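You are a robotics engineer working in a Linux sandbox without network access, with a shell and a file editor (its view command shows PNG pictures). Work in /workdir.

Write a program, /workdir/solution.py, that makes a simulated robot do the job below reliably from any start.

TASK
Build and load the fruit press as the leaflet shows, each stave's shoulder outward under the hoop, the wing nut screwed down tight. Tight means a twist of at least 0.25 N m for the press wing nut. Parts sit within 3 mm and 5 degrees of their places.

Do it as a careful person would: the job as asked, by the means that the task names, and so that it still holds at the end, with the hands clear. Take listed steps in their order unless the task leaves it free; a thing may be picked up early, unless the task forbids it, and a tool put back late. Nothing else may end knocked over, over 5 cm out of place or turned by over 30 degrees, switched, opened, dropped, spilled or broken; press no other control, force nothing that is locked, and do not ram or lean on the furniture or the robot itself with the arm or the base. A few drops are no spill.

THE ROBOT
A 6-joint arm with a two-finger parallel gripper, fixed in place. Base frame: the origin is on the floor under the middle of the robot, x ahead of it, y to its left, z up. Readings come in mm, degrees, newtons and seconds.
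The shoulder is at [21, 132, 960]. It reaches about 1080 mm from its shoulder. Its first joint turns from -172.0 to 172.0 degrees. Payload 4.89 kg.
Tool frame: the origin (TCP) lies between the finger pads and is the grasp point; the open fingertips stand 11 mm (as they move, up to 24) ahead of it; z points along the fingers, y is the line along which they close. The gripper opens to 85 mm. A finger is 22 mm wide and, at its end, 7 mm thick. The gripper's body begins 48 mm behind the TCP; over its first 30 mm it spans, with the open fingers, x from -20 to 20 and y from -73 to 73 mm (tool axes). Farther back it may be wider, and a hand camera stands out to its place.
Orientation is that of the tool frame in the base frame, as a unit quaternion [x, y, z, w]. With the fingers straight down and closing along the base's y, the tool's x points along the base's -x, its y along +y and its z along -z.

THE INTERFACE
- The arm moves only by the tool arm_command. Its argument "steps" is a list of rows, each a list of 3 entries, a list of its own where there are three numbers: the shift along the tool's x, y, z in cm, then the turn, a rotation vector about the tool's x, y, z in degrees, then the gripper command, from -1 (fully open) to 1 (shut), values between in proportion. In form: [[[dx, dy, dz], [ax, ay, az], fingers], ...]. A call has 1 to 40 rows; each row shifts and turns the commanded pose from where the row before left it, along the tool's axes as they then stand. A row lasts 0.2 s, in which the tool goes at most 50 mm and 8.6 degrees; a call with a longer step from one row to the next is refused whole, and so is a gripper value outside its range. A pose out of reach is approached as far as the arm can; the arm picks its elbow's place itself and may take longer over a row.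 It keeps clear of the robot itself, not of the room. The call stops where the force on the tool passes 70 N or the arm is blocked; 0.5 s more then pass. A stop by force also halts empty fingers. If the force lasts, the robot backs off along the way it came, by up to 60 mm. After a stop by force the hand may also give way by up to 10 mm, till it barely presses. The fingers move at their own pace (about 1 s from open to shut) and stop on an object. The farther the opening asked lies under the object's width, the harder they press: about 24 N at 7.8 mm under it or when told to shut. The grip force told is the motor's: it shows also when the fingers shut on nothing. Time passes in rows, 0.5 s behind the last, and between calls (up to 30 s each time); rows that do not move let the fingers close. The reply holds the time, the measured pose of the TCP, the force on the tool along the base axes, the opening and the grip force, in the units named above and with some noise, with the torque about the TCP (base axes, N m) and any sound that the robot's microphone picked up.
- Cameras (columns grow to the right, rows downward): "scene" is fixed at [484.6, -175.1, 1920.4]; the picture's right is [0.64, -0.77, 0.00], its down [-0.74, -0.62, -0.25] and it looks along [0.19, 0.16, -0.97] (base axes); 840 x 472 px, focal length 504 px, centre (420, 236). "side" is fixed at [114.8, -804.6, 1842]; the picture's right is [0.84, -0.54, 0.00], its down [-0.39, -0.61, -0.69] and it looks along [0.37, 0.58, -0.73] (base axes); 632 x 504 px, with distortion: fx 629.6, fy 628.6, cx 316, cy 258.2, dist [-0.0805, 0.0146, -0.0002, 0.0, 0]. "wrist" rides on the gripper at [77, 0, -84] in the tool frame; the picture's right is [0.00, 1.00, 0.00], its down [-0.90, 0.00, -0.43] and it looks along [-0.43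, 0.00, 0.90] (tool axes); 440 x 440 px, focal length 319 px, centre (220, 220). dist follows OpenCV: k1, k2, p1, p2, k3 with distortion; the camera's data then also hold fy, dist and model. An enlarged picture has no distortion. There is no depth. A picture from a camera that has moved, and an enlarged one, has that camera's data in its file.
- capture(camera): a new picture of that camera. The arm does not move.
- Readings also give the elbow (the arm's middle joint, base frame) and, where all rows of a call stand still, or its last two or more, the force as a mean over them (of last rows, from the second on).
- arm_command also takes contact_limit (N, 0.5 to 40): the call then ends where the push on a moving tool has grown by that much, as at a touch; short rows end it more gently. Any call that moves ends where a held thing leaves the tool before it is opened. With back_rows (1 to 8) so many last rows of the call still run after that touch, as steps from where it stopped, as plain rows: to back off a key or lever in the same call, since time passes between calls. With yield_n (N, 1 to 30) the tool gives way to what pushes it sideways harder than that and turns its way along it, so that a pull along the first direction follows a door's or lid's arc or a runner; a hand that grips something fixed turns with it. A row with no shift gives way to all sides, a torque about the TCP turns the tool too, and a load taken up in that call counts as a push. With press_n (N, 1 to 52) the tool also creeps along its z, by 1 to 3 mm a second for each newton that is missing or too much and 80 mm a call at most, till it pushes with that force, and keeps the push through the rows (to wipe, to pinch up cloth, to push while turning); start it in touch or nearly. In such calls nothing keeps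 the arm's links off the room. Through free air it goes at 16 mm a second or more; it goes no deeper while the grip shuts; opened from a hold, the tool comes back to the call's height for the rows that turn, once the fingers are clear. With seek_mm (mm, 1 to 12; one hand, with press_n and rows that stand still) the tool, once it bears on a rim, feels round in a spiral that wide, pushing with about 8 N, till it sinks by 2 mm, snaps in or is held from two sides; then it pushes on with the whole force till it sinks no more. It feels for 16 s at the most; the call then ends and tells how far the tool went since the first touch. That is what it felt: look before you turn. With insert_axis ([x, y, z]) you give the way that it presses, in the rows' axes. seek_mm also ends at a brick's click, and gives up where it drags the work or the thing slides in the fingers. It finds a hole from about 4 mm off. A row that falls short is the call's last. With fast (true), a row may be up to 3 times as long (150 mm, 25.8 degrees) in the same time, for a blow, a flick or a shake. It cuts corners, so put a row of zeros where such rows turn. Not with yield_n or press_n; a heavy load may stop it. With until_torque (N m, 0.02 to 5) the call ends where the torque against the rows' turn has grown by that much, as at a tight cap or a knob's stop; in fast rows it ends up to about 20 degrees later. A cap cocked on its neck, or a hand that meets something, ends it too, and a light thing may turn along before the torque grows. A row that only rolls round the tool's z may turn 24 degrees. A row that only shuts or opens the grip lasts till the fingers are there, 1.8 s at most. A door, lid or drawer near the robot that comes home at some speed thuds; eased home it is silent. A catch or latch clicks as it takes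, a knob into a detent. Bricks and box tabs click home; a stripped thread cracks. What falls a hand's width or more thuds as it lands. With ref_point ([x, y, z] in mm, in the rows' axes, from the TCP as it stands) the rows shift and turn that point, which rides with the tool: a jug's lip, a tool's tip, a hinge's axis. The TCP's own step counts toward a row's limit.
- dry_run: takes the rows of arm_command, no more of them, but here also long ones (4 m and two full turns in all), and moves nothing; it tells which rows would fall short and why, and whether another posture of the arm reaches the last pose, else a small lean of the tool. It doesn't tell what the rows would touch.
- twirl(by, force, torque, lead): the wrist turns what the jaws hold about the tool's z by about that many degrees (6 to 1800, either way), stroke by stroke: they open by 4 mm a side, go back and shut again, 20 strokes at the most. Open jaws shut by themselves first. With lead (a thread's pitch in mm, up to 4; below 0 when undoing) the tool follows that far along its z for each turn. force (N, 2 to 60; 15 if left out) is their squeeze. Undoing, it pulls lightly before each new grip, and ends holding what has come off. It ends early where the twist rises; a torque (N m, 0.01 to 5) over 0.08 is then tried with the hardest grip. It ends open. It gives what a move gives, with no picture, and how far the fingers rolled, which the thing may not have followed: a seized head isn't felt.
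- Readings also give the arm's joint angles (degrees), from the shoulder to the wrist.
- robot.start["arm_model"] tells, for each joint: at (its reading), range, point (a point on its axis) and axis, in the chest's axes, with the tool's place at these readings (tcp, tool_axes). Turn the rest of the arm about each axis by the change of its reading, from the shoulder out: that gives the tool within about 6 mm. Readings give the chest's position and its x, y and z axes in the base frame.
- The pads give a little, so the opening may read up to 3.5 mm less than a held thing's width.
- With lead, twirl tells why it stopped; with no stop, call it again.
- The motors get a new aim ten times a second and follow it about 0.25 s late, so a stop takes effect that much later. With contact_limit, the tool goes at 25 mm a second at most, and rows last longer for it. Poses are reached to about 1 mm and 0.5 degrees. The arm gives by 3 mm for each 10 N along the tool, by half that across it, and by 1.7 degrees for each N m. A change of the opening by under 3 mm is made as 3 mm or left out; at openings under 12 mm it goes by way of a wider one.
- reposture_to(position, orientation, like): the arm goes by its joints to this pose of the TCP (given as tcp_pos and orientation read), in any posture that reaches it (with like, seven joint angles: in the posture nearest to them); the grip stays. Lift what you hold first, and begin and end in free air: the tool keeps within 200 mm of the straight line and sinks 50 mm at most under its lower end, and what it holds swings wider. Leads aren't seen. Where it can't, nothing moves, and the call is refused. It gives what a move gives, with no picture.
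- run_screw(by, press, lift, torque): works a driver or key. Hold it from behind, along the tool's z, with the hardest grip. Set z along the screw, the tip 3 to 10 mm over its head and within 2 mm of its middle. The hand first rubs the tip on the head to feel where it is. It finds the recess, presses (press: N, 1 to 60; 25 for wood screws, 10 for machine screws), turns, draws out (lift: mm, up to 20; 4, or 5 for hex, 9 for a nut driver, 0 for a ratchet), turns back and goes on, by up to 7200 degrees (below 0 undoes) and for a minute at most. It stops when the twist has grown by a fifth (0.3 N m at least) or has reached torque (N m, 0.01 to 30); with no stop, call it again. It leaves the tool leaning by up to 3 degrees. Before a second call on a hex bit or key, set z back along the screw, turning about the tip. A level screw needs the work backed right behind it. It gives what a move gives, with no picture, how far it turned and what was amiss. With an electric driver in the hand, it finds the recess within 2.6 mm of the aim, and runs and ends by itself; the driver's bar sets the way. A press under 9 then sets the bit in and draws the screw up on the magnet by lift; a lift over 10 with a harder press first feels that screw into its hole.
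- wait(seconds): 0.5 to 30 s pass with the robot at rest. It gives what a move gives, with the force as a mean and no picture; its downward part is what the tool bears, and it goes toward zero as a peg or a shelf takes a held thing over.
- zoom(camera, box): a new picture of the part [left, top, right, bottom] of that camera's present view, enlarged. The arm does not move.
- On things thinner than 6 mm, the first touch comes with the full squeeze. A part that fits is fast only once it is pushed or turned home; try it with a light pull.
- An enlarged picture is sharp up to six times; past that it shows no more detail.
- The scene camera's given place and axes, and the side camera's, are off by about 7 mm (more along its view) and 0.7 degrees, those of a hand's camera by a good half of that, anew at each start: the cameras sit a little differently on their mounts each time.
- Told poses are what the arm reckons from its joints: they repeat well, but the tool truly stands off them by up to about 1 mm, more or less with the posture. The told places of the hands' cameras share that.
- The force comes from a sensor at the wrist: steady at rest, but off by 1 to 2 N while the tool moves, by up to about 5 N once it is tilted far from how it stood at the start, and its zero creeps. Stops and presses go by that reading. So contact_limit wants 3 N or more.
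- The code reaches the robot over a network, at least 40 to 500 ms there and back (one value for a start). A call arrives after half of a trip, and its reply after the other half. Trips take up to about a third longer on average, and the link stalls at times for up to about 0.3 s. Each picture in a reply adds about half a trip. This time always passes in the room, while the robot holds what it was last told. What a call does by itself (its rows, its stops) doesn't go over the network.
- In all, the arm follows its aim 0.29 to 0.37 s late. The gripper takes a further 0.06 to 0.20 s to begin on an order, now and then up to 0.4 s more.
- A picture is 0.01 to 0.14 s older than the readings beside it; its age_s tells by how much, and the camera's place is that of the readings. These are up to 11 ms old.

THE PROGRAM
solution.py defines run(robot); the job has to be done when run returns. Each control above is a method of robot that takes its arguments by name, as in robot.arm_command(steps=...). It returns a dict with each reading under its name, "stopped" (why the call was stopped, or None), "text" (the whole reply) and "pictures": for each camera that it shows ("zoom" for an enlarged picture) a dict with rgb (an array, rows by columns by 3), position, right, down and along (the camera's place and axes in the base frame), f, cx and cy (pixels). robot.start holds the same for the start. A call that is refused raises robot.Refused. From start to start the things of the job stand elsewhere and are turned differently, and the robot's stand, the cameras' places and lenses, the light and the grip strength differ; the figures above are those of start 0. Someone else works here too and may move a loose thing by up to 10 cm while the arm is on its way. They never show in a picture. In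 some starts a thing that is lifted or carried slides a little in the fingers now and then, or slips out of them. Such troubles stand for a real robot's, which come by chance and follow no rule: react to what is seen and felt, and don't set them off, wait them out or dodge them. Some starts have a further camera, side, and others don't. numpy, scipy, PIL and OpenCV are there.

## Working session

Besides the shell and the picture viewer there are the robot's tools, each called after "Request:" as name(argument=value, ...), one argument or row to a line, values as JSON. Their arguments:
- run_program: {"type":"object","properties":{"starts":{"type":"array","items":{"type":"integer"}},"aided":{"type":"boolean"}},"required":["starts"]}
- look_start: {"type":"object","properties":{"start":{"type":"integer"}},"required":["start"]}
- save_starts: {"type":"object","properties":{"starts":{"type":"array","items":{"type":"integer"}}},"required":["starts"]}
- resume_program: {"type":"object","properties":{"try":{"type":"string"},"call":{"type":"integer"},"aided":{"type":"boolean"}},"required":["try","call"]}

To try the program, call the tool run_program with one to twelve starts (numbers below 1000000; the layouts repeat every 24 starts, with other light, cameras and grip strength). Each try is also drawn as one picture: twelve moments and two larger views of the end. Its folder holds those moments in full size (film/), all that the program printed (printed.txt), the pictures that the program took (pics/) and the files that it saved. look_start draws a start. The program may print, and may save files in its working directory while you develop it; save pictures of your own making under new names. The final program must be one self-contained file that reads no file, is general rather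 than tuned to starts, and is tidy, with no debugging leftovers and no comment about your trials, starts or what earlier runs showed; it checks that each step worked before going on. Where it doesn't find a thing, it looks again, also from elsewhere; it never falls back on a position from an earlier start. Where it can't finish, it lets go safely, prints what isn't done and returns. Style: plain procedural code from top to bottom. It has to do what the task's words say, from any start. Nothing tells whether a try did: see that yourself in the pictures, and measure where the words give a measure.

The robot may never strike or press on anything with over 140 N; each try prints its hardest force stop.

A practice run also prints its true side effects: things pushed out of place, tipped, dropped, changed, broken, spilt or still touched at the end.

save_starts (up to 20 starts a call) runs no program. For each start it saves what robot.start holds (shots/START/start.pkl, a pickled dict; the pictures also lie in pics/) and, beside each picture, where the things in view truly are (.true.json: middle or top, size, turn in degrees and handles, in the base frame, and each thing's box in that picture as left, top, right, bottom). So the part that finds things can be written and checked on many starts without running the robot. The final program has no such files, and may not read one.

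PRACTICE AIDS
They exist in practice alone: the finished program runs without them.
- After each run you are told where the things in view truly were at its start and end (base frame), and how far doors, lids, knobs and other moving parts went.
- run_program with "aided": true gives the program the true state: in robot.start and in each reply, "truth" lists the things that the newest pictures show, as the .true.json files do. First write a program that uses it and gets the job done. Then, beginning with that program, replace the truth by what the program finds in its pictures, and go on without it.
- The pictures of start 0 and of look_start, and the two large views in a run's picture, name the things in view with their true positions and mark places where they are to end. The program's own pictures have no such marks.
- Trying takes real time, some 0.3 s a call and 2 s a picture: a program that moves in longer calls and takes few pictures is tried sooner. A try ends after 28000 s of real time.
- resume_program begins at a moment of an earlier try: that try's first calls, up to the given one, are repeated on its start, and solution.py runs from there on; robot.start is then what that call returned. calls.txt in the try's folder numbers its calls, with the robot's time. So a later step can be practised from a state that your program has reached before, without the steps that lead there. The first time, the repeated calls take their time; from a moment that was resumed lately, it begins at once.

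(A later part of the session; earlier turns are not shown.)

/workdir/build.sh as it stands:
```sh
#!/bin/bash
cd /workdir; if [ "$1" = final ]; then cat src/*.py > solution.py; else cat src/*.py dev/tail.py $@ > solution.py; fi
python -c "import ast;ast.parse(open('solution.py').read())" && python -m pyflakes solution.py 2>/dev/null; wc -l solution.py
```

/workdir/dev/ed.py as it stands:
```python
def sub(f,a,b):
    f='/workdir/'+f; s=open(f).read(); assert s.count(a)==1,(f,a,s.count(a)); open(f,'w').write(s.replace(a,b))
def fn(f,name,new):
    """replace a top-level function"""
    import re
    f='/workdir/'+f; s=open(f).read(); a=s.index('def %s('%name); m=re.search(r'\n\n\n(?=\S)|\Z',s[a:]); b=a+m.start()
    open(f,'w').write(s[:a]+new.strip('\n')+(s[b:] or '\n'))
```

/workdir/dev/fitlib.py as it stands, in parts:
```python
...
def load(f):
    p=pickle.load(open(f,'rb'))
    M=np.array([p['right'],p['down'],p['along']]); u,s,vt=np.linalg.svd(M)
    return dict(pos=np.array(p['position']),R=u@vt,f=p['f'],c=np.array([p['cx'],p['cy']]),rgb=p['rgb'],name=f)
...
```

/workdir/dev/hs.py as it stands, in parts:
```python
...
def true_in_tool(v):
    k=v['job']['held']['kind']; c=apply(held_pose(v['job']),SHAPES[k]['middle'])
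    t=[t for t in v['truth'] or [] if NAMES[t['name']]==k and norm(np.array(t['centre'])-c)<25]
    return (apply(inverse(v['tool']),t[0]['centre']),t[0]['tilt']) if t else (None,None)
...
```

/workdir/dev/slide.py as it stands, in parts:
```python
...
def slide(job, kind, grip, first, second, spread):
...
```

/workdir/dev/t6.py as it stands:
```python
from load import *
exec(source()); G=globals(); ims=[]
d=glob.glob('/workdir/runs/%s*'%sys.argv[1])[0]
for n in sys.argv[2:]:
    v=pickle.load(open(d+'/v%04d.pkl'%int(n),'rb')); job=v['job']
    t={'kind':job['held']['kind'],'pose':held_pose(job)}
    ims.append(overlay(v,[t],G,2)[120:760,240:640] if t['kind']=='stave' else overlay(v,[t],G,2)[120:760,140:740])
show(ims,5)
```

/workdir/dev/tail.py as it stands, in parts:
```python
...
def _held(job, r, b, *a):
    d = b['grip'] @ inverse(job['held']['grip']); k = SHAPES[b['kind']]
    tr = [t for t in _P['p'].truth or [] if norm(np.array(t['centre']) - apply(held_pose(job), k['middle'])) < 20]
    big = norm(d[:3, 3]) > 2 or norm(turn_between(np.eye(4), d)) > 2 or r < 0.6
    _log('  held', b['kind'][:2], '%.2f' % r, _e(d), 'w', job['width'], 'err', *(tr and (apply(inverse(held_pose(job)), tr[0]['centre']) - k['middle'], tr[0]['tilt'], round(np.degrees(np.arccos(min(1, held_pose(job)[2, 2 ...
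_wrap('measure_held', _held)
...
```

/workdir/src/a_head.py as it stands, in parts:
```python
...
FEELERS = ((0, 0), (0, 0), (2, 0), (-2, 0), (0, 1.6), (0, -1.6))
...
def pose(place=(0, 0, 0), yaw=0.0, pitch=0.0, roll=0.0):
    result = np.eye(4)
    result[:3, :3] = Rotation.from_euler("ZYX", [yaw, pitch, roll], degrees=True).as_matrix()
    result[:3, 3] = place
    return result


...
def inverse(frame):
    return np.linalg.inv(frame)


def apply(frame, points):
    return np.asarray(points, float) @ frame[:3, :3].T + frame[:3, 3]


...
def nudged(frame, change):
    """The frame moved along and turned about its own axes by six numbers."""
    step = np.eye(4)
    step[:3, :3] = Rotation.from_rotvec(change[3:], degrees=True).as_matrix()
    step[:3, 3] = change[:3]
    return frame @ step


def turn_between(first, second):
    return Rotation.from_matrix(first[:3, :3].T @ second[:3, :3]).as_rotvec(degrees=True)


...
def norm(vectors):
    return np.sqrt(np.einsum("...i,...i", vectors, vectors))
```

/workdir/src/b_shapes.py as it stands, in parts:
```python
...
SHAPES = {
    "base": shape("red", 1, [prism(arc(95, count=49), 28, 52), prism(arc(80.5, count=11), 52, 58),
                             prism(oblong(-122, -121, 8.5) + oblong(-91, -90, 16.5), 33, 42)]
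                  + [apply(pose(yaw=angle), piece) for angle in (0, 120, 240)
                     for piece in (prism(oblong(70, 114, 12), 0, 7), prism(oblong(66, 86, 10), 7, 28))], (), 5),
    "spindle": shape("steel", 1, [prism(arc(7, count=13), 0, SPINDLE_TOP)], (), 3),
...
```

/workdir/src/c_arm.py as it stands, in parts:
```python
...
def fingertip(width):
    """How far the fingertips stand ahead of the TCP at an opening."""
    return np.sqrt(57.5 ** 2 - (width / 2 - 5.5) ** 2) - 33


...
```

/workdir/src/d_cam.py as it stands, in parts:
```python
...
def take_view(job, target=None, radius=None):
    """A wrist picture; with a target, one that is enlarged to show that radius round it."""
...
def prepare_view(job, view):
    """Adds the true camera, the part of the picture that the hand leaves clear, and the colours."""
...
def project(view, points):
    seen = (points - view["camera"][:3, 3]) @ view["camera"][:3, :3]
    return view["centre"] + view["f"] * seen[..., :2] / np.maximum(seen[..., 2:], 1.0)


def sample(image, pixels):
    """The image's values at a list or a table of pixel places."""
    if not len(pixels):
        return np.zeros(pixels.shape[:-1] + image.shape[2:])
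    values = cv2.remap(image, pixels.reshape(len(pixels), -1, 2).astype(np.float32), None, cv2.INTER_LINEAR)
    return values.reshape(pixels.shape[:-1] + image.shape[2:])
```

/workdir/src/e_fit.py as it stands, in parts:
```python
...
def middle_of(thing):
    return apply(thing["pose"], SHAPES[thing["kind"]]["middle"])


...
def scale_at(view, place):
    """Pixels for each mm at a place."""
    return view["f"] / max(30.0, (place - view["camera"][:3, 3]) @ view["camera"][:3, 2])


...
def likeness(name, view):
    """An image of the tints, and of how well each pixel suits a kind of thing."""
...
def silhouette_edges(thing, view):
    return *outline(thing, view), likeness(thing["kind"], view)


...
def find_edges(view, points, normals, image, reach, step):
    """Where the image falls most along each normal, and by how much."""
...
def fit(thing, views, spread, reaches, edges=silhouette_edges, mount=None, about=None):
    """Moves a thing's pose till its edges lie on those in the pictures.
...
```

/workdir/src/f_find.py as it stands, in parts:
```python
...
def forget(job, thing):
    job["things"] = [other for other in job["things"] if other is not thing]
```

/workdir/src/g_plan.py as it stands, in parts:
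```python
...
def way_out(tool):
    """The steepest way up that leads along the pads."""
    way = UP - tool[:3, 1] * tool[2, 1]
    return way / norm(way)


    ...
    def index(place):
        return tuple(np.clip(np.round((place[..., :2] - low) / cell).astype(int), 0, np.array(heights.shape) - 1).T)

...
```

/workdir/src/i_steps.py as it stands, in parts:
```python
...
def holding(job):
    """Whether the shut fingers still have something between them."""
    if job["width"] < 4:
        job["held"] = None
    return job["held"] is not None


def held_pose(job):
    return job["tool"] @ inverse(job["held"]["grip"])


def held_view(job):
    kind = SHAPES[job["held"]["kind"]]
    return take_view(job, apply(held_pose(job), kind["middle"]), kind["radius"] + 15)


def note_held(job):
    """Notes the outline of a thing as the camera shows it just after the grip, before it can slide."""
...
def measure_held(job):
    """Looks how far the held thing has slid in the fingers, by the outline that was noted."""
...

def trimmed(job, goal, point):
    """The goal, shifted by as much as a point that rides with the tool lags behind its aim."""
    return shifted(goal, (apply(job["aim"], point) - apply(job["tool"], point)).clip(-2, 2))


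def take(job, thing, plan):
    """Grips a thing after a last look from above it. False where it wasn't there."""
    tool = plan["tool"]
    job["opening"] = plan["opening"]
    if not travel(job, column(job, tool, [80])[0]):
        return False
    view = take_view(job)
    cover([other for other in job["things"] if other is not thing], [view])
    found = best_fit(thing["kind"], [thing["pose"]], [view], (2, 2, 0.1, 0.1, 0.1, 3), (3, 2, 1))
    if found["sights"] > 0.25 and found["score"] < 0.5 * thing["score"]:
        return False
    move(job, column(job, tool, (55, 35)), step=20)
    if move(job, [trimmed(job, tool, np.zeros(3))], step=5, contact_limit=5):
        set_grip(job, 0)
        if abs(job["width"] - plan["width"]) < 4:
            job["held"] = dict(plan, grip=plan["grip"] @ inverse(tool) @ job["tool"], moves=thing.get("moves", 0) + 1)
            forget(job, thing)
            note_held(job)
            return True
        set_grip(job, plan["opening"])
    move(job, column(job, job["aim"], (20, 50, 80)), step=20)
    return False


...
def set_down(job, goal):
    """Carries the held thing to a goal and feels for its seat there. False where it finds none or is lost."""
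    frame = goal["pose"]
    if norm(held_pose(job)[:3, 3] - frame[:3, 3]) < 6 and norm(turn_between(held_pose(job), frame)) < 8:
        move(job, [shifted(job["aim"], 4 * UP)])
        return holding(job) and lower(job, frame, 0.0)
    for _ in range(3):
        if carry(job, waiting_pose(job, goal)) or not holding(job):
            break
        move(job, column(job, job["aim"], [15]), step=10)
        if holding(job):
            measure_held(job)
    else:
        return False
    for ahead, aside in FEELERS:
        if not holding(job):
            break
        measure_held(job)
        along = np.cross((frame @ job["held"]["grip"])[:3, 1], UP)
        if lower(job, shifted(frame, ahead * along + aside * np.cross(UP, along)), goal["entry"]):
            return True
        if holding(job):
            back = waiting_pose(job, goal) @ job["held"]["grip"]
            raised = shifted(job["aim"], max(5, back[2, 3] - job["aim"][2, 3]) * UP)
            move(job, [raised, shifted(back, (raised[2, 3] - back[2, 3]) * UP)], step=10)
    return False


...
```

```bash
cd /workdir/dev; ls ../runs/016_start27 | head -20; for r in 014_start25 015_start24 015_start26 015_start27 016_start24 016_start27; do echo == $r; grep -E 'held|left the' ../runs/$r/log.txt | sed 's/  */ /g' | cut -c1-130 | head -40; done | head -120
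```

```text
calls.log
calls.txt
film
film.png
log.txt
pics
printed.txt
solution.py
state_0083.pkl
state_0142.pkl
state_0355.pkl
state_0376.pkl
state_0416.pkl
state_0456.pkl
state_0545.pkl
v0002.pkl
v0004.pkl
v0006.pkl
v0008.pkl
v0010.pkl
== 014_start25
== 015_start24
#54 t117 held 0.86>0.95 [ 0.6 -4.4 1.1][ 0.4 -0.2 -5.6] w 37.2 (array([ 0.2, -0.1, 1.1]), 0) 
#75 t174 held 0.40>0.96 [ 1.2 -4.5 0.6][ 0.8 -0.1 -6. ] w 37.2 (array([ 0.3, -0.8, 0.8]), 0) USED
#99 t242 held 0.96>0.98 [ 0. -0.8 0.9][ 0.7 -0. 0.6] w 10.0 (array([ 0.3, -0.4, 0.7]), 0) 
#119 t293 held 0.50>0.98 [ 0.1 -0.6 -1. ][0.8 0.5 0.1] w 22.0 (array([ 0.4, -1.2, 2.1]), 0) USED
== 015_start26
#53 t121 !! stopped in row 4: the held thing left the tool; the commanded pose is now the measured one {'heard': 'thud'} [698.0, 1
#56 t129 held 0.00>0.00 [0. 0. 0.][-0. 0. 0.] w 0.0 [] 
#100 t232 held 0.41>0.93 [-1. -2.4 -0.8][-3.1 -0. -0.3] w 36.3 (array([-0.8, -1.7, 0.9]), 1) USED
#120 t292 held 0.53>0.71 [-0.4 -1.1 -0.4][-0. -0.1 -1.3] w 37.2 (array([-0.5, -0.1, 0.9]), 0) 
#136 t337 held 0.65>0.88 [0.7 1. 0.6][-0.2 -0.1 1.4] w 37.6 (array([-0.7, -0. , 0.9]), 0) 
#154 t382 !! stopped in row 7: the held thing left the tool; the commanded pose is now the measured one [633.9, 469.0, 845.9] w 17
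#157 t393 held 0.00>0.00 [-0. 0. 0.][-0. 0. -0.] w 0.0 [] 
#208 t525 held 0.27>0.75 [-2.9 -0.5 3.2][1. 0.5 5.1] w 34.9 (array([-3.8, 9.5, 3.4]), 7) USED
#228 t577 held 0.44>0.94 [-0.3 2.8 -0.5][ 1. -0.3 2. ] w 39.9 (array([-0.4, 2.9, 0.3]), 0) USED
#248 t633 held 0.76>0.93 [-0.1 0.1 -0.5][ 1.1 -0.4 2. ] w 39.9 (array([-1.6, 0.7, 0. ]), 0) 
#268 t682 held 0.80>0.98 [ 0.6 -2.8 5.6][ 0.4 -0.1 -0.9] w 10.1 (array([ 0.6, -0.4, 0.8]), 0) 
#284 t724 held 0.77>0.77 [0.2 0.2 0.7][-0.3 -0.2 -0.9] w 10.1 (array([-0.6, 0.1, 1. ]), 0) 
#298 t759 !! stopped in row 6: the held thing left the tool; the commanded pose is now the measured one [862.1, 424.1, 928.7] w 0.
#321 t819 held 0.74>0.85 [0.5 0.1 0. ][-0.5 -0.2 -1.1] w 10.1 (array([ 0.2, -0.6, 0.6]), 0) 
#338 t863 held 0.79>0.85 [-0.5 1. -0.9][-0.5 0.3 -1.4] w 10.1 (array([ 0.1, 0.2, -2.2]), 0) 
#355 t910 held 0.80>0.83 [-0.2 -0.5 0.8][ 0.1 -0.1 -2. ] w 10.1 (array([ 0.3, -0.2, 0.6]), 0) 
#371 t950 held 0.79>0.83 [-0. 0.5 1.7][-0.2 -0. -2.1] w 10.1 (array([0.6, 0.5, 0.8]), 0) 
#388 t1004 held 0.63>0.88 [0.2 0.4 1. ][-0.9 0.2 -2. ] w 10.1 (array([-0.1, 0.1, -0.2]), 1) 
#404 t1047 held 0.80>0.90 [-0.8 -1.3 1.4][0.1 0.6 1.2] w 10.1 (array([0.4, 0.1, 0.4]), 0) 
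#420 t1085 held 0.77>0.84 [0.3 1. 3.4][-0.1 -0.2 -2.3] w 10.1 (array([-0.7, 0.7, 0.9]), 0) 
#440 t1134 held 0.95>0.98 [ 0.4 0.1 -0.5][-0.2 0.3 -0.1] w 22.1 (array([-0.1, -0.9, 1.2]), 0) 
#568 t1445 held 0.54>0.97 [ 8.9 -0.2 -0.8][-0.1 -6.4 -0.1] w 30.0 (array([ 2.1, -0.5, -0.5]), 178) USED
#588 t1494 held 0.42>0.57 [ 1.4 -1.2 -4.1][ 0.8 0.9 -0.7] w 31.3 (array([1.7, 0.1, 0.7]), 1) 
#604 t1539 held 0.81>0.82 [-0.2 0.3 1.5][-0.3 0.1 -1.6] w 10.1 (array([-1.1, -0.2, 0.1]), 0) 
#628 t1607 held 0.48>0.59 [ 0.6 1.2 -0. ][-0.7 0.7 0.2] w 16.0 [] 
#648 t1664 held 0.48>0.88 [-0.9 0.7 1.6][-0.8 1.2 -0.1] w 22.1 [] USED
#668 t1720 held 0.81>0.69 [-2.1 0.3 3.4][-0.3 -4.6 -0.1] w 22.1 [] 
#689 t1779 held 0.76>0.93 [ 0.6 0.3 -1.5][-0.7 -0.8 0.1] w 22.1 (array([-0.8, 1. , 1.6]), 0) 
#709 t1832 held 0.52>0.79 [ 2.4 -0.3 2.2][-0.5 -1.3 0. ] w 22.1 (array([ 0.5, -1. , 0.5]), 0) USED
#745 t1925 !! stopped in row 7: the held thing left the tool; the commanded pose is now the measured one {'heard': 'thud'} [659.2,
#764 t1970 held 0.73>0.88 [-1. 0.5 0.2][ 0.3 0.8 -0. ] w 35.9 [] 
== 015_start27
#55 t125 held 0.36>0.80 [ 0.1 -0. 0.6][-4.3 -1.1 1.7] w 36.8 (array([-0.7, -1.5, 1.5]), 1) USED
#75 t178 held 0.35>0.85 [-1. 1.6 -0.9][-1.8 0.1 1.2] w 37.2 (array([-1.1, 0. , -0.3]), 1) USED
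#114 t291 held 0.97>0.98 [ 0.3 0.9 -1. ][-0.1 -0.2 0.4] w 10.0 (array([0.6, 0.3, 1.5]), 0) 
#156 t416 held 0.22>0.73 [-0.7 0.1 -2.3][ 1.2 -0.7 0.8] w 40.0 (array([-1.1, 0.6, -1.2]), 0) USED
#204 t534 held 0.78>0.98 [-0.8 0.6 -1. ][-0.1 0.2 -0.2] w 10.0 (array([-0.5, -0.2, 0.7]), 0) 
#220 t572 held 0.18>0.62 [-1. 1.1 -2.1][-1.2 -0.4 0.1] w 40.4 (array([-0.2, -0.9, -1.4]), 0) USED
#245 t646 held 0.97>0.98 [-0.2 1. -2.2][0.2 0. 1.2] w 10.0 (array([ 0.2, -0.6, 0.8]), 0) 
#265 t701 held 0.72>0.98 [-0.6 -0. -1.2][-0.4 -0. 0.6] w 10.0 (array([-0.8, -0.5, 0.4]), 0) USED
#284 t760 !! stopped in row 10: the held thing left the tool; the commanded pose is now the measured one {'heard': 'thud'} [537.5,
== 016_start24
#54 t117 held 0.57>0.90 [0.7 4.3 0.9][-0.2 -0. 4.6] w 39.6 (array([ 0. , -0.1, 0.8]), 0) USED
#110 t264 held 0.72>0.92 [-0.1 -3.8 1. ][ 0.2 0. -4.1] w 40.0 (array([ 0.1, -0.1, 0.8]), 0) 
#130 t317 held 0.40>0.46 [ 0.1 -0.2 -1.1][-0.1 0.2 -0.6] w 43.6 (array([-0.4, 1.4, 0. ]), 0) 
#151 t373 held 0.63>0.75 [-0.3 0.9 -1.5][ 0.2 -0. 0.6] w 43.2 (array([ 0.1, -0.9, -0.6]), 0) 
#171 t423 held 0.84>0.93 [-0.4 -1.9 4.5][0.3 0.1 1.8] w 10.0 (array([0.6, 0.3, 1.4]), 0) 
#187 t460 held 0.63>0.72 [ 0.1 -1.8 2.9][ 1.1 -0.2 1.5] w 10.0 (array([ 0.7, -0.7, 0.6]), 0) 
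#203 t499 held 0.72>0.93 [0.1 3.1 8.4][ 0.2 -0.3 -3.5] w 10.0 (array([ 0.4, -0.5, 0.7]), 0) 
#219 t543 held 0.36>0.69 [-0.9 -0.1 4.5][ 2.6 -0.1 -3.7] w 10.0 (array([-0.2, -0.3, 0.7]), 1) USED
#223 t549 held 0.61>0.68 [-1. 1.2 2. ][-0.4 0.6 -1.1] w 10.0 (array([ 0.9, -3.3, -3.8]), 4) USED
#245 t582 held 0.31>0.98 [ 1.1 6.8 -2.7][-1.2 -0.1 9.1] w 10.0 (array([ 1.3, -3.2, -5.6]), 10) USED
#261 t617 held 0.70>0.75 [-0.6 1. 1.2][-1. 0. -1.3] w 10.0 (array([0.9, 0.2, 0.4]), 0) 
#277 t658 held 0.65>0.74 [ 0.5 -0.5 2.4][ 0.7 -0.4 2.1] w 10.0 (array([-0.6, -0.5, 1.5]), 0) 
#293 t700 held 0.46>0.73 [1. 4.2 3.4][ 0.8 -0.6 4.9] w 10.0 (array([-0.4, -0.2, 1.3]), 0) USED
#297 t705 held 0.70>0.74 [-0.1 1.1 1.4][ 0.9 -0.2 1.3] w 10.0 (array([-1.2, -0. , -1.8]), 5) USED
#321 t747 held 0.65>0.98 [-1.5 -3. -1. ][-0.1 0.9 -3.3] w 10.0 (array([-0.1, 2. , -2.9]), 4) USED
#338 t788 held 0.20>0.69 [1.2 2.1 2.9][ 1.7 -0.3 3.5] w 10.0 (array([ 0.6, -0.1, 1. ]), 0) USED
#342 t793 held 0.64>0.73 [0.6 3.6 1.1][ 0.9 -0.4 2.9] w 10.0 (array([-0.7, 0.7, -1.5]), 4) USED
#367 t837 held 0.67>0.98 [-1.1 -4.4 0.5][-0.5 0.6 -3.6] w 10.0 (array([ 0. , 0.6, -2.6]), 5) USED
#384 t878 held 0.62>0.74 [0.8 4.6 3.2][ 0.4 -0.5 5.2] w 10.0 (array([-0.3, -0.2, 0.9]), 0) 
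#405 t933 held 0.59>0.72 [0.9 4.4 3.8][ 0.4 -0.6 5.5] w 10.0 (array([-0.5, -0.3, 1.2]), 0) 
#421 t974 held 0.64>0.65 [-0.1 -1. 1.5][ 0.7 -0. -0.6] w 10.0 (array([-0.2, 0.9, 1.3]), 0) 
#452 t1047 held 0.82>0.93 [-0.6 0.5 -1.6][ 1. -0.6 0.2] w 30.0 (array([-0.5, -0.6, 0.3]), 0) 
#469 t1092 held 0.56>0.68 [-0.8 -2.1 3.7][ 1.2 -0.2 1.6] w 10.0 (array([-0.8, -0.2, 1. ]), 0) 
#485 t1130 held 0.14>0.83 [ 0. -3.7 0.4][ 0.1 0.1 -1.6] w 10.0 (array([ 1. , -0. , 1.3]), 0) USED
#502 t1179 held 0.61>0.68 [ 0.5 -1.4 5.3][ 1.3 -0.4 -4.7] w 10.0 (array([-0.1, 0.1, 1.4]), 0) 
#526 t1239 held 0.30>0.91 [-2.6 0.6 4.5][ 0.5 -1.8 -0. ] w 16.0 [] USED
#546 t1294 held 0.58>0.49 [ 0.6 -1. -1.1][-1.5 -1. 0.5] w 22.0 (array([ 0.9, -0.5, 0.4]), 0) 
#570 t1366 held 0.48>0.61 [-0.5 -0.2 -0.9][-0.4 -1.1 0.1] w 22.0 [] 
#590 t1414 held 0.50>0.70 [-1.8 -0.1 2.3][1. 4.8 0.2] w 22.0 [] 
#611 t1469 held 0.58>0.83 [-1.6 -0.5 1.6][ 0. 2.7 -0.1] w 22.0 (array([ 1.2, -0.2, 1.4]), 1) USED
#649 t1561 held 0.82>0.83 [-1. -0.2 0.5][-0.2 1.3 -0.2] w 36.0 [] 
== 016_start27
#54 t119 held 0.72>0.89 [ 0. -5.1 1.5][ 0.3 -0.2 -6.5] w 39.6 (array([ 0.2, -0.2, 1.4]), 0) 
#75 t181 held 0.26>0.86 [-0.2 1.6 -1.2][-4. 0. 2.7] w 38.8 (array([-1. , -0.6, 0.3]), 3) USED
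#95 t236 held 0.54>0.76 [0.3 1.1 0.1][0.1 0. 2.4] w 43.2 (array([0.2, 0.5, 0.1]), 0) 
#115 t282 held 0.44>0.71 [ 0.8 -0.7 -0.8][ 0.1 -0. 0.3] w 42.8 (array([ 0.7, -0. , -0.1]), 0) USED
#134 t357 held 0.31>0.61 [ 0.2 -1.1 -1.3][ 0.3 -0.6 0.5] w 43.2 (array([ 0.1, -0.1, -0.3]), 0) USED
#154 t405 held 0.73>0.88 [-0.8 1.7 2.9][-0.2 0.2 -0.2] w 10.0 (array([-0.5, -0.3, 1.2]), 0) 
#170 t446 held 0.63>0.70 [ 0.3 -0.9 2.6][-0.3 -0.3 -2. ] w 10.0 (array([0.4, 0.5, 1. ]), 0) 
#186 t484 held 0.63>0.67 [0.4 0.8 4.5][ 0.1 -0.7 3.8] w 10.0 (array([ 0.2, -0.7, 1.4]), 0) 
#202 t522 held 0.56>0.75 [-0.8 2.2 -2. ][ 2.2 -0.3 3.3] w 10.0 (array([ 0.1, -0.1, -5.2]), 0) 
#218 t563 held 0.82>0.94 [-0.7 -2.3 2.7][2.2 0.2 1.5] w 10.0 (array([ 0.5, -0. , 0.7]), 0) 
#234 t606 held 0.40>0.73 [0.3 2.3 3.8][-2.9 -0.3 -1.3] w 10.0 (array([0.9, 0.3, 1.4]), 0) USED
#238 t611 held 0.69>0.72 [-0.2 0.8 3.7][-0.4 -0.1 -0.3] w 10.0 (array([ 1.2, -3.1, -2.4]), 1) USED
#262 t651 held 0.86>0.98 [ 0.2 -2. -5.1][1.1 0. 1.8] w 10.0 (array([ 1.1, -4.4, -6.3]), 2) 
#278 t691 held 0.54>0.63 [ 0.5 -0.1 5.9][ 0. -0.5 -2.8] w 10.0 (array([-0.9, -0.2, 0.9]), 0) 
#294 t728 held 0.60>0.69 [-0.1 1.7 3.2][-0.9 0.1 -2. ] w 10.0 (array([-0.3, 0.3, 1.2]), 0) 
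#310 t772 held 0.70>0.72 [-0.1 1. 0.8][ 1.1 -0.1 1.1] w 10.0 (array([ 0.1, -0.2, 0.9]), 0) 
#326 t816 held 0.59>0.69 [-0.1 1.4 3.6][ 0.1 -0.2 3.8] w 10.0 (array([-0.2, -0.3, 1.8]), 0) 
#343 t862 held 0.46>0.76 [ 0.4 -2.2 0.6][ 1.6 -0.4 2.2] w 10.0 (array([ 0.2, -0.1, -1.9]), 0) USED
#368 t927 held 0.88>0.90 [ 0.6 0.5 -0.4][-0.1 0.7 0. ] w 16.0 [] 
#388 t982 held 0.83>0.76 [-2.7 -0. 4.3][-0.5 -5.7 -0.1] w 22.0 (array([ 0.3, -0.1, 0.6]), 0) 
#408 t1036 held 0.49>0.91 [-1.8 0.8 3.7][-0.1 3.2 -0.1] w 22.0 [] USED
#428 t1091 held 0.50>0.81 [ 2. -0.7 3.7][ 0.7 -4.4 -0. ] w 22.0 [] USED
#448 t1142 held 0.59>0.81 [ 1.1 -0.9 0.3][ 0.4 -0.4 -0. ] w 22.0 (array([-0.2, -0.6, 1.3]), 1) 
#468 t1191 held 0.72>0.85 [ 1.1 -0.4 0.3][-0.1 -0.3 -0.5] w 36.0 [] 
```

```bash
cd /workdir; cat dev/ed.py; python - <<'E'
import sys; sys.path.insert(0,'dev')
from ed import *
fn('src/i_steps.py','note_held','''def note_held(job):
    """Notes where the camera shows the ends of a thing just after the grip, before it can slide."""
    view, thing = held_view(job), {"kind": job["held"]["kind"], "pose": held_pose(job)}
    points, normals, image = silhouette_edges(thing, view)
    ends = (abs(normals[:, 1]) > 0.4) & (sample(view["clear"], project(view, points)) > 0.9)
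    points, normals, scale = points[ends], normals[ends], scale_at(view, middle_of(thing))
    pixels, falls = find_edges(view, points, normals, image, 2 * scale, max(2.0, scale))
    seen = apply(inverse(view["camera"]), points)
    seen[falls > 0.2, :2] = ((pixels - view["centre"]) * seen[:, 2:] / view["f"])[falls > 0.2]
    job["held"]["ends"] = apply(inverse(thing["pose"]) @ view["camera"], seen), normals
''')
fn('src/i_steps.py','measure_held','''def measure_held(job, pushed=False):
    """Looks how far the held thing has sunk or drooped in the fingers, or has been turned by a push."""
    view, held = held_view(job), job["held"]
    (points, normals), image = held["ends"], likeness(held["kind"], view)
    pads, up = job["tool"] @ pose((0, 0, fingertip(job["width"]) - 8)), way_out(job["tool"])
    pads[:3, 0], pads[:3, 2] = np.cross(up, pads[:3, 1]), -up
    start = {"kind": held["kind"], "pose": held_pose(job)}
    lever, scale = apply(inverse(pads), middle_of(start))[0], scale_at(view, middle_of(start))
    sag, droop = (0.3, 3.0) if pushed else (3.0, -np.copysign(3.0, lever) if abs(lever) > 8 else 0.02)

    def match(thing):
        placed = apply(thing["pose"], points)
        pixels, falls = find_edges(view, placed, normals, image, 2.5 * scale, max(2.0, scale))
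        return np.mean((falls > 0.15) / (1 + (norm(pixels - project(view, placed)) / (0.6 * scale)) ** 2))

    best, most = start, max(0.4, match(start) + 0.2) if len(points) > 3 else np.inf
    for down, round_ in ((0, 0), (2, 0), (4, 0), (0, 2), (2, 2), (0, -2 if pushed else 4)) if most < 1 else ():
        thing = dict(start, pose=pads @ pose((0, 0, down * sag), pitch=round_ * droop) @ inverse(pads) @ start["pose"])
        fit(thing, [view], (0.02, 0.02, sag, 0.02, abs(droop), 0.02), (4, 2.5, 1.5, 1),
            lambda thing, _: (apply(thing["pose"], points), normals, image), about=pads)
        if match(thing) > most:
            best, most = thing, match(thing) + 0.05
    held["grip"] = inverse(best["pose"]) @ job["tool"]
    return most
''')
E
cat > dev/hs3.py <<'E'
from hs import *
S=pickle.load(open('hs.pkl','rb'))
def prep(v):
    j=dict(v['job']); w={k:v[k] for k in ('told','camera','f','rgb','tool','width','centre')}; return prepare_view(j,w)
bad=0;n=0
for s in S:
    job=dict(s[0]['job']); job['held']=dict(job['held']); k=job['held']['kind']; g0=job['held']['grip'].copy()
    G['held_view']=lambda job: V
    V=prep(s[0]); note_held(job); a,_=true_in_tool(s[0]); o=[]; show_=False
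    for i,v in enumerate(s[1:4]):
        job['tool']=v['tool']; job['width']=v['width']; V=prep(v)
        pushed=(i>0 if v['run']>'018' else i>1)
        m=measure_held(job,pushed); d=inverse(job['held']['grip'])@g0
        c0=apply(inverse(g0),SHAPES[k]['middle']); b,t=true_in_tool(v); n+=1
        est=apply(d,c0)-c0; tr=None if b is None or a is None else (b-a).round()
        o.append('%d%s %.2f est%s r%.1f true%s t%s'%(v['n'],'P'*pushed,m,est[[0,2]].round(1),turn_between(np.eye(4),d)[1],tr is not None and tr[[0,2]].astype(int),t))
        show_|= norm(est)>0.01 or (t or 0)>1 or (tr is not None and abs(tr[2])>1)
    if show_: print(s[0]['run'][2:3],s[0]['run'][-2:],k[:2],len(job['held']['ends'][0]),' | '.join(o))
print(n)
E
cd dev; python hs3.py | sed 's/  */ /g'
```

```text
def sub(f,a,b):
    f='/workdir/'+f; s=open(f).read(); assert s.count(a)==1,(f,a,s.count(a)); open(f,'w').write(s.replace(a,b))
def fn(f,name,new):
    """replace a top-level function"""
    import re
    f='/workdir/'+f; s=open(f).read(); a=s.index('def %s('%name); m=re.search(r'\n\n\n(?=\S)|\Z',s[a:]); b=a+m.start()
    open(f,'w').write(s[:a]+new.strip('\n')+(s[b:] or '\n'))
7 26 st 23 89 0.92 est[0. 0.5] r0.0 true[-1 0] t0 | 92 0.91 est[0. 0.5] r0.0 true[1 0] t0 | 96P 0.91 est[-0.2 0. ] r-0.2 true[0 1] t0
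7 26 pu 47 156 0.95 est[-0.9 -0. ] r-1.8 true[0 0] t0 | 159 0.96 est[-0.9 -0. ] r-1.8 true[0 0] t0 | 163P 0.98 est[-0.9 -0. ] r-1.8 true[-1 0] t4
7 26 bo 62 189 0.78 est[0.1 0. ] r1.2 true[-2 1] t1 | 192 0.88 est[0.1 0. ] r1.2 true[-3 1] t1 | 196P 0.75 est[-0.6 -1. ] r-5.0 true[-3 -1] t5
7 26 bl 28 216 0.99 est[0. 0.] r-0.0 true[0 0] t0 | 219 0.93 est[-1.7 5.6] r-9.1 true[1 0] t0 | 223P 1.05 est[-1.7 5.6] r-9.1 true[1 0] t0
7 29 st 22 55 1.11 est[-0. -0.] r-0.0 true[0 0] t0 | 58 0.95 est[-0. -0.6] r-0.0 true[-2 0] t0 | 62P 0.91 est[-0. -0.6] r-0.0 true[-2 1] t0
7 29 st 22 88 0.92 est[0. 0.] r0.0 true[0 0] t0 | 91 1.02 est[0. 0.] r0.0 true[-1 0] t0 | 95P 1.00 est[-0.2 -0.3] r-0.4 true[-2 1] t0
7 29 bo 48 188 1.09 est[0. 0.] r-0.0 true[-1 0] t0 | 192 1.01 est[0. 0.] r-0.0 true[-2 0] t0 | 196P 0.99 est[-1.5 1.9] r-7.8 true[-2 1] t6
7 29 bl 26 222 1.14 est[-0. 0.] r0.0 true[-1 1] t1 | 225 1.07 est[-0. 0.] r0.0 true[1 1] t1 | 229P 0.87 est[-0.8 -2.4] r-7.0 true[ 1 -3] t6
7 29 wi 116 264 0.82 est[-0. -0.] r-0.0 trueFalse tNone | 268 0.93 est[ 0. -0.] r-0.0 trueFalse tNone | 272P 0.62 est[-0.1 1. ] r-6.5 trueFalse tNone
8 26 st 22 219 0.88 est[-0. 4.3] r-0.0 true[-1 4] t0
8 26 st 22 270 0.72 est[0.3 1. ] r0.0 true[1 0] t1
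8 26 st 22 287 0.79 est[0. 0.] r0.0 true[1 0] t0 | 291P 0.93 est[0. 0.] r0.0 true[1 0] t2 | 295P 0.85 est[0. 0.] r0.0 true[0 1] t3
8 28 pu 40 55 0.82 est[0.4 0.4] r0.6 true[1 0] t0
8 28 st 22 194 0.89 est[-0. -0.] r0.0 true[0 0] t0 | 198P 0.78 est[0.1 0.7] r0.1 true[0 1] t2 | 202P 0.83 est[-0.2 0.4] r-0.2 true[0 1] t4
8 28 st 21 237 0.75 est[0. 1.4] r0.0 true[0 0] t0
8 28 st 22 288 1.01 est[-0.1 -0.5] r-0.0 true[0 0] t0
8 28 st 23 339 0.89 est[-0. -0.8] r-0.0 true[1 1] t0
8 28 bl 30 450 0.84 est[0. 0.] r0.0 true[0 0] t2
8 28 bl 30 475 0.83 est[0.1 0.7] r-0.6 trueFalse tNone
8 28 bl 31 516 0.79 est[-0.3 3.9] r-1.6 true[0 0] t0
8 28 bl 30 556 0.95 est[ 1.1 -2.8] r5.0 trueFalse tNone
8 29 st 22 286 1.00 est[-0. 0.6] r-0.0 true[0 1] t0
8 29 bl 26 401 0.96 est[-0.5 0.1] r-2.7 true[-1 0] t1
8 29 bl 31 443 0.96 est[0.4 0.5] r3.3 trueFalse tNone
8 29 bl 30 465 0.84 est[ 0.9 -0.7] r3.9 trueFalse tNone
102
```

```bash
cd /workdir; python - <<'E'
import sys; sys.path.insert(0,'dev')
from ed import *
sub('src/i_steps.py','''    sag, droop = (0.3, 3.0) if pushed else (3.0, -np.copysign(3.0, lever) if abs(lever) > 8 else 0.02)
''','''    sag, droop, slack = (0.3, 3.0, 0.8) if pushed else (3.0, -np.copysign(3.0, lever) if abs(lever) > 8 else 0.02, 1.5)
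''')
sub('src/i_steps.py','/ (0.6 * scale)) ** 2))\n\n    best','/ (slack * scale)) ** 4))\n\n    best')
E
cd dev; python hs3.py | sed 's/  */ /g'; python t6.py 017_start26 213 216 219
```

```text
7 26 pu 47 156 1.17 est[-0. -0.] r0.0 true[0 0] t0 | 159 1.12 est[-0. -0.] r0.0 true[0 0] t0 | 163P 1.00 est[-2.3 0.8] r-4.9 true[-1 0] t4
7 26 bo 62 189 1.07 est[ 0. -0.] r-0.0 true[-2 1] t1 | 192 1.08 est[ 0. -0.] r-0.0 true[-3 1] t1 | 196P 0.86 est[-0.7 -1. ] r-5.0 true[-3 -1] t5
7 26 bl 28 216 1.20 est[0. 0.] r-0.0 true[0 0] t0 | 219 0.99 est[-1.7 5.6] r-9.1 true[1 0] t0 | 223P 1.07 est[-1.7 5.6] r-9.1 true[1 0] t0
7 29 bo 48 188 1.17 est[0. 0.] r-0.0 true[-1 0] t0 | 192 1.18 est[0. 0.] r-0.0 true[-2 0] t0 | 196P 1.03 est[-1.5 1.9] r-7.8 true[-2 1] t6
7 29 bl 26 222 1.20 est[-0. 0.] r0.0 true[-1 1] t1 | 225 1.20 est[-0. 0.] r0.0 true[1 1] t1 | 229P 0.99 est[-0.8 -2.4] r-7.0 true[ 1 -3] t6
7 29 wi 116 264 1.12 est[-0. -0.] r-0.0 trueFalse tNone | 268 1.13 est[ 0. -0.] r-0.0 trueFalse tNone | 272P 0.74 est[-0.1 1. ] r-6.5 trueFalse tNone
8 26 st 22 219 1.05 est[-0. 4.3] r-0.0 true[-1 4] t0
8 26 st 22 287 1.09 est[0. 0.] r0.0 true[1 0] t0 | 291P 1.08 est[0. 0.] r0.0 true[1 0] t2 | 295P 1.04 est[0. 0.] r0.0 true[0 1] t3
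8 28 st 22 194 1.02 est[-0. -0.] r0.0 true[0 0] t0 | 198P 0.86 est[0.1 0.7] r0.1 true[0 1] t2 | 202P 0.98 est[0.1 0.7] r0.1 true[0 1] t4
8 28 st 21 237 1.02 est[0. 1.4] r0.0 true[0 0] t0
8 28 bl 30 450 1.11 est[0. 0.] r0.0 true[0 0] t2
8 28 bl 31 516 0.93 est[-0.3 3.9] r-1.6 true[0 0] t0
8 29 bl 31 443 1.02 est[0.4 0.5] r3.3 trueFalse tNone
8 29 bl 30 465 0.97 est[ 0.8 -2.5] r7.4 trueFalse tNone
102
```

View /workdir/m0.png

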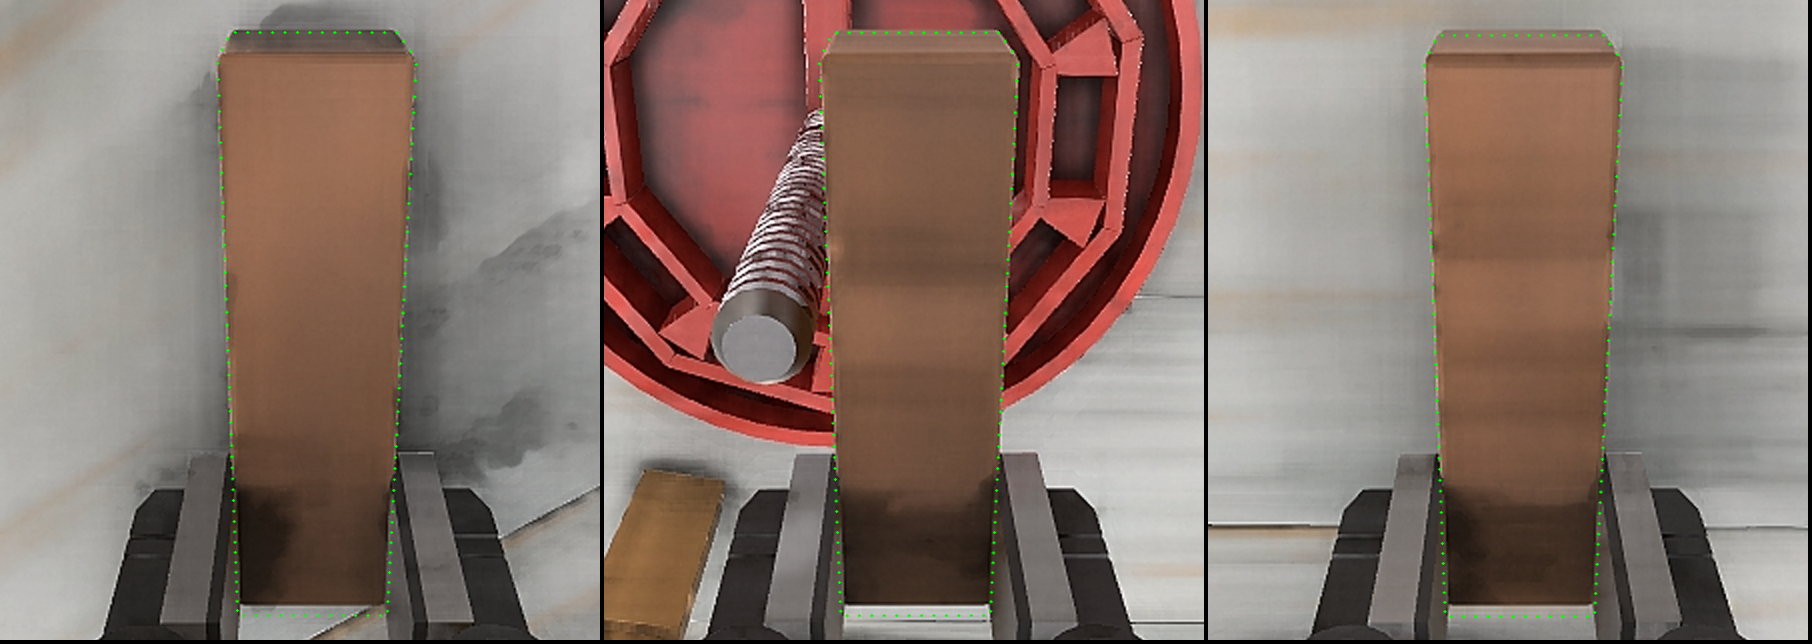

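```bash
cd /workdir; cp src/i_steps.py /tmp/i_steps_bak.py; python - <<'E'
import sys; sys.path.insert(0,'dev')
from ed import *
sub('src/i_steps.py','''    seen[falls > 0.2, :2] = ((pixels - view["centre"]) * seen[:, 2:] / view["f"])[falls > 0.2]
''','')
E
cd dev; python hs3.py | sed 's/  */ /g'
```

```text
7 26 pu 47 156 1.11 est[-0. -0.] r0.0 true[0 0] t0 | 159 1.03 est[-0. -0.] r0.0 true[0 0] t0 | 163P 0.92 est[-2.7 1. ] r-5.7 true[-1 0] t4
7 26 bo 62 189 1.01 est[0.5 1.8] r0.4 true[-2 1] t1 | 192 1.13 est[0.5 1.8] r0.4 true[-3 1] t1 | 196P 0.93 est[-0.4 1. ] r-6.0 true[-3 -1] t5
7 26 bl 28 216 1.01 est[0. 0.] r-0.0 true[0 0] t0 | 219 1.00 est[-1.9 8.5] r-10.0 true[1 0] t0 | 223P 1.07 est[-1.9 8.5] r-10.0 true[1 0] t0
7 29 pu 47 154 1.10 est[ 0. -0.] r-0.0 true[1 0] t0 | 158 1.13 est[ 0. -0.] r-0.0 true[2 1] t0 | 162P 1.02 est[0.4 0.8] r1.4 true[2 1] t1
7 29 bo 48 188 1.02 est[ 0.5 -0.3] r4.5 true[-1 0] t0 | 192 1.19 est[ 0.5 -0.3] r4.5 true[-2 0] t0 | 196P 1.03 est[-1.5 3. ] r-4.6 true[-2 1] t6
7 29 bl 26 222 1.20 est[-0. 0.] r0.0 true[-1 1] t1 | 225 1.20 est[-0. 0.] r0.0 true[1 1] t1 | 229P 0.97 est[-0.7 -2.7] r-6.9 true[ 1 -3] t6
7 29 wi 116 264 1.09 est[-0. -0.] r-0.0 trueFalse tNone | 268 1.13 est[ 0. -0.] r-0.0 trueFalse tNone | 272P 0.65 est[-0.1 1.4] r-7.0 trueFalse tNone
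8 26 st 22 219 1.04 est[-0. 3.8] r-0.0 true[-1 4] t0
8 26 st 22 270 0.93 est[0.4 1.4] r0.0 true[1 0] t1
8 26 st 22 287 1.10 est[0. 0.] r0.0 true[1 0] t0 | 291P 1.03 est[0. 0.] r0.0 true[1 0] t2 | 295P 1.07 est[0. 0.] r0.0 true[0 1] t3
8 28 pu 40 55 0.93 est[ 0.8 -0.3] r2.1 true[1 0] t0
8 28 bo 58 133 0.92 est[0.5 2.4] r-1.7 true[0 1] t0
8 28 st 22 194 1.11 est[-0. -0.] r0.0 true[0 0] t0 | 198P 1.00 est[0.1 1. ] r0.0 true[0 1] t2 | 202P 0.94 est[-0.2 0.4] r-0.2 true[0 1] t4
8 28 st 21 237 0.99 est[0. 1.7] r0.0 true[0 0] t0
8 28 ho 23 417 0.98 est[ 0. -0.3] r-1.2 trueFalse tNone
8 28 bl 30 450 1.02 est[0. 0.] r0.0 true[0 0] t2
8 28 bl 31 516 1.00 est[-1.5 8. ] r-8.3 true[0 0] t0
8 29 st 23 155 1.11 est[-0. -0.] r-0.0 true[0 1] t1 | 159P 1.05 est[0.4 0.6] r0.6 true[0 1] t0 | 163P 1.20 est[0.4 0.6] r0.6 true[0 0] t0
8 29 bl 31 443 1.01 est[0.4 0.4] r3.4 trueFalse tNone
8 29 bl 30 465 0.95 est[ 0.8 -2.1] r6.8 trueFalse tNone
102
```

```bash
cd /workdir; python - <<'E'
import sys; sys.path.insert(0,'dev')
from ed import *
sub('src/i_steps.py','''        placed = apply(thing["pose"], points)
        pixels, falls = find_edges(view, placed, normals, image, 2.5 * scale, max(2.0, scale))
        return np.mean((falls > 0.15) / (1 + (norm(pixels - project(view, placed)) / (slack * scale)) ** 4))
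''','''        falls = find_edges(view, apply(thing["pose"], points), normals, image, slack * scale, max(2.0, 0.6 * scale))[1]
        return np.mean(np.minimum(falls / 0.15, 1))
''')
sub('src/i_steps.py','else 0.02, 1.5)','else 0.02, 1.8)')
E
cd dev; python hs3.py | sed 's/  */ /g'
```

```text
7 26 pu 47 156 1.20 est[-0. -0.] r0.0 true[0 0] t0 | 159 1.18 est[-0. -0.] r0.0 true[0 0] t0 | 163P 1.00 est[-2.7 1. ] r-5.7 true[-1 0] t4
7 26 bo 62 189 1.02 est[0.5 1.8] r0.4 true[-2 1] t1 | 192 1.14 est[0.5 1.8] r0.4 true[-3 1] t1 | 196P 0.96 est[-0.4 1. ] r-6.0 true[-3 -1] t5
7 26 bl 28 216 1.20 est[0. 0.] r-0.0 true[0 0] t0 | 219 1.20 est[-0. 0.] r-0.0 true[1 0] t0 | 223P 0.91 est[ 1. -3.6] r9.0 true[1 0] t0
7 29 pu 47 154 1.16 est[ 0. -0.] r-0.0 true[1 0] t0 | 158 1.20 est[ 0. -0.] r-0.0 true[2 1] t0 | 162P 1.05 est[0.4 0.8] r1.4 true[2 1] t1
7 29 bo 48 188 1.12 est[0. 0.] r-0.0 true[-1 0] t0 | 192 1.18 est[0. 0.] r-0.0 true[-2 0] t0 | 196P 1.04 est[-1.4 2.9] r-5.4 true[-2 1] t6
7 29 bl 26 222 1.20 est[-0. 0.] r0.0 true[-1 1] t1 | 225 1.20 est[-0. 0.] r0.0 true[1 1] t1 | 229P 1.03 est[-0.7 -2.7] r-6.9 true[ 1 -3] t6
7 29 wi 116 264 1.20 est[-0. -0.] r-0.0 trueFalse tNone | 268 1.19 est[ 0. -0.] r-0.0 trueFalse tNone | 272P 0.71 est[-0.1 1.4] r-7.0 trueFalse tNone
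8 26 st 22 219 1.00 est[-0. 3.5] r-0.0 true[-1 4] t0
8 26 st 22 287 1.15 est[0. 0.] r0.0 true[1 0] t0 | 291P 1.02 est[0. 0.] r0.0 true[1 0] t2 | 295P 1.15 est[0. 0.] r0.0 true[0 1] t3
8 28 bo 58 133 1.01 est[0.5 2.4] r-1.7 true[0 1] t0
8 28 st 22 194 1.20 est[-0. -0.] r0.0 true[0 0] t0 | 198P 1.09 est[ 0. -0.] r0.0 true[0 1] t2 | 202P 1.20 est[ 0. -0.] r0.0 true[0 1] t4
8 28 bl 30 450 1.17 est[0. 0.] r0.0 true[0 0] t2
8 28 bl 31 516 1.04 est[-1.5 8. ] r-8.3 true[0 0] t0
102
```

```bash
cd /workdir; python - <<'E'
import sys; sys.path.insert(0,'dev')
from ed import *
import re
s=open('src/i_steps.py').read()
a=s.index('def held_view('); b=s.index('def trimmed(')
s=s[:a]+'''def measure_held(job, pushed=False):
    """Looks by its ends how far the held thing has sunk or drooped in the fingers, or was turned by a push."""
    start = {"kind": job["held"]["kind"], "pose": held_pose(job)}
    view = take_view(job, middle_of(start), SHAPES[start["kind"]]["radius"] + 15)
    points, normals, image = silhouette_edges(start, view)
    ends = (abs(normals[:, 1]) > 0.4) & (sample(view["clear"], project(view, points)) > 0.9)
    points, normals = apply(inverse(start["pose"]), points[ends]), normals[ends]
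    pads, up = job["tool"] @ pose((0, 0, fingertip(job["width"]) - 8)), way_out(job["tool"])
    pads[:3, 0], pads[:3, 2] = np.cross(up, pads[:3, 1]), -up
    lever, scale = apply(inverse(pads), middle_of(start))[0], scale_at(view, middle_of(start))
    sag, droop = (0.3, 3.0) if pushed else (3.0, -np.copysign(3.0, lever) if abs(lever) > 8 else 0.02)
    slack = 3.0 if start["kind"] != "stave" else 0.8 if pushed else 1.8

    def edges(thing, _):
        return apply(thing["pose"], points), normals, image

    def match(thing):
        falls = find_edges(view, *edges(thing, view), slack * scale, max(2.0, 0.6 * scale))[1]
        return np.mean(np.minimum(falls / 0.15, 1))

    best, most = start, max(0.4, match(start) + 0.2) if len(points) > 3 else 1.0
    for down, about in ((0, 0), (2, 0), (4, 0), (0, 2), (2, 2), (0, -2 if pushed else 4)) if most < 1 else ():
        thing = dict(start, pose=pads @ pose((0, 0, down * sag), pitch=about * droop) @ inverse(pads) @ start["pose"])
        fit(thing, [view], (0.02, 0.02, sag, 0.02, abs(droop), 0.02), (4, 2.5, 1.5, 1), edges, about=pads)
        if match(thing) > most:
            best, most = thing, match(thing) + 0.05
    job["held"]["grip"] = inverse(best["pose"]) @ job["tool"]


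'''+s[b:]
open('src/i_steps.py','w').write(s)
sub('src/i_steps.py','''            job["held"] = dict(plan, grip=plan["grip"] @ inverse(tool) @ job["tool"], moves=thing.get("moves", 0) + 1)
            forget(job, thing)
            note_held(job)
''','''            miss = np.r_[(inverse(tool) @ job["tool"])[:3, 3], turn_between(tool, job["tool"])] * (1, 0, 1, 0, 1, 0)
            job["held"] = dict(plan, grip=nudged(plan["grip"], miss), moves=thing.get("moves", 0) + 1)
            forget(job, thing)
''')
sub('src/i_steps.py','''        if holding(job):
            measure_held(job)
    else:''','''        if holding(job):
            measure_held(job, True)
    else:''')
sub('src/i_steps.py','''    for ahead, aside in FEELERS:
        if not holding(job):
            break
        measure_held(job)
''','''    for tried, (ahead, aside) in enumerate(FEELERS):
        if not holding(job):
            break
        measure_held(job, tried > 0)
''')
sub('dev/tail.py',"or r < 0.6","")
sub('dev/tail.py',"b['kind'][:2], '%.2f' % r,","b['kind'][:2],")
sub('dev/hs3.py',"G['held_view']=lambda job: V","G['take_view']=lambda job,*a: V")
sub('dev/hs3.py',"note_held(job); ","")
sub('dev/hs3.py',"m=measure_held(job,pushed);","m=measure_held(job,pushed) or 0;")
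sub('dev/hs3.py',"len(job['held']['ends'][0]),","")
E
cd dev; python hs3.py | sed 's/  */ /g'; grep -n "note_held\|measure_held" mock.py
```

```text
7 26 pu 156 0.00 est[-0. -0.] r0.0 true[0 0] t0 | 159 0.00 est[-0. -0.] r0.0 true[0 0] t0 | 163P 0.00 est[-0. -0.] r-0.0 true[-1 0] t4
7 26 bo 189 0.00 est[ 0. -0.] r-0.0 true[-2 1] t1 | 192 0.00 est[ 0. -0.] r-0.0 true[-3 1] t1 | 196P 0.00 est[-0.3 0.3] r-5.1 true[-3 -1] t5
7 29 bo 188 0.00 est[0. 0.] r-0.0 true[-1 0] t0 | 192 0.00 est[0. 0.] r-0.0 true[-2 0] t0 | 196P 0.00 est[0. 0.] r-0.0 true[-2 1] t6
7 29 bl 222 0.00 est[-0. 0.] r0.0 true[-1 1] t1 | 225 0.00 est[-0. 0.] r0.0 true[1 1] t1 | 229P 0.00 est[-0.5 -1.5] r-4.0 true[ 1 -3] t6
8 26 st 219 0.00 est[-0. 3.5] r-0.0 true[-1 4] t0
8 26 st 287 0.00 est[0. 0.] r0.0 true[1 0] t0 | 291P 0.00 est[0. 0.] r0.0 true[1 0] t2 | 295P 0.00 est[0. 0.] r0.0 true[0 1] t3
8 28 st 194 0.00 est[-0. -0.] r0.0 true[0 0] t0 | 198P 0.00 est[ 0. -0.] r0.0 true[0 1] t2 | 202P 0.00 est[ 0. -0.] r0.0 true[0 1] t4
8 28 bl 450 0.00 est[0. 0.] r0.0 true[0 0] t2
102
38:def measure_held(job): pass
```

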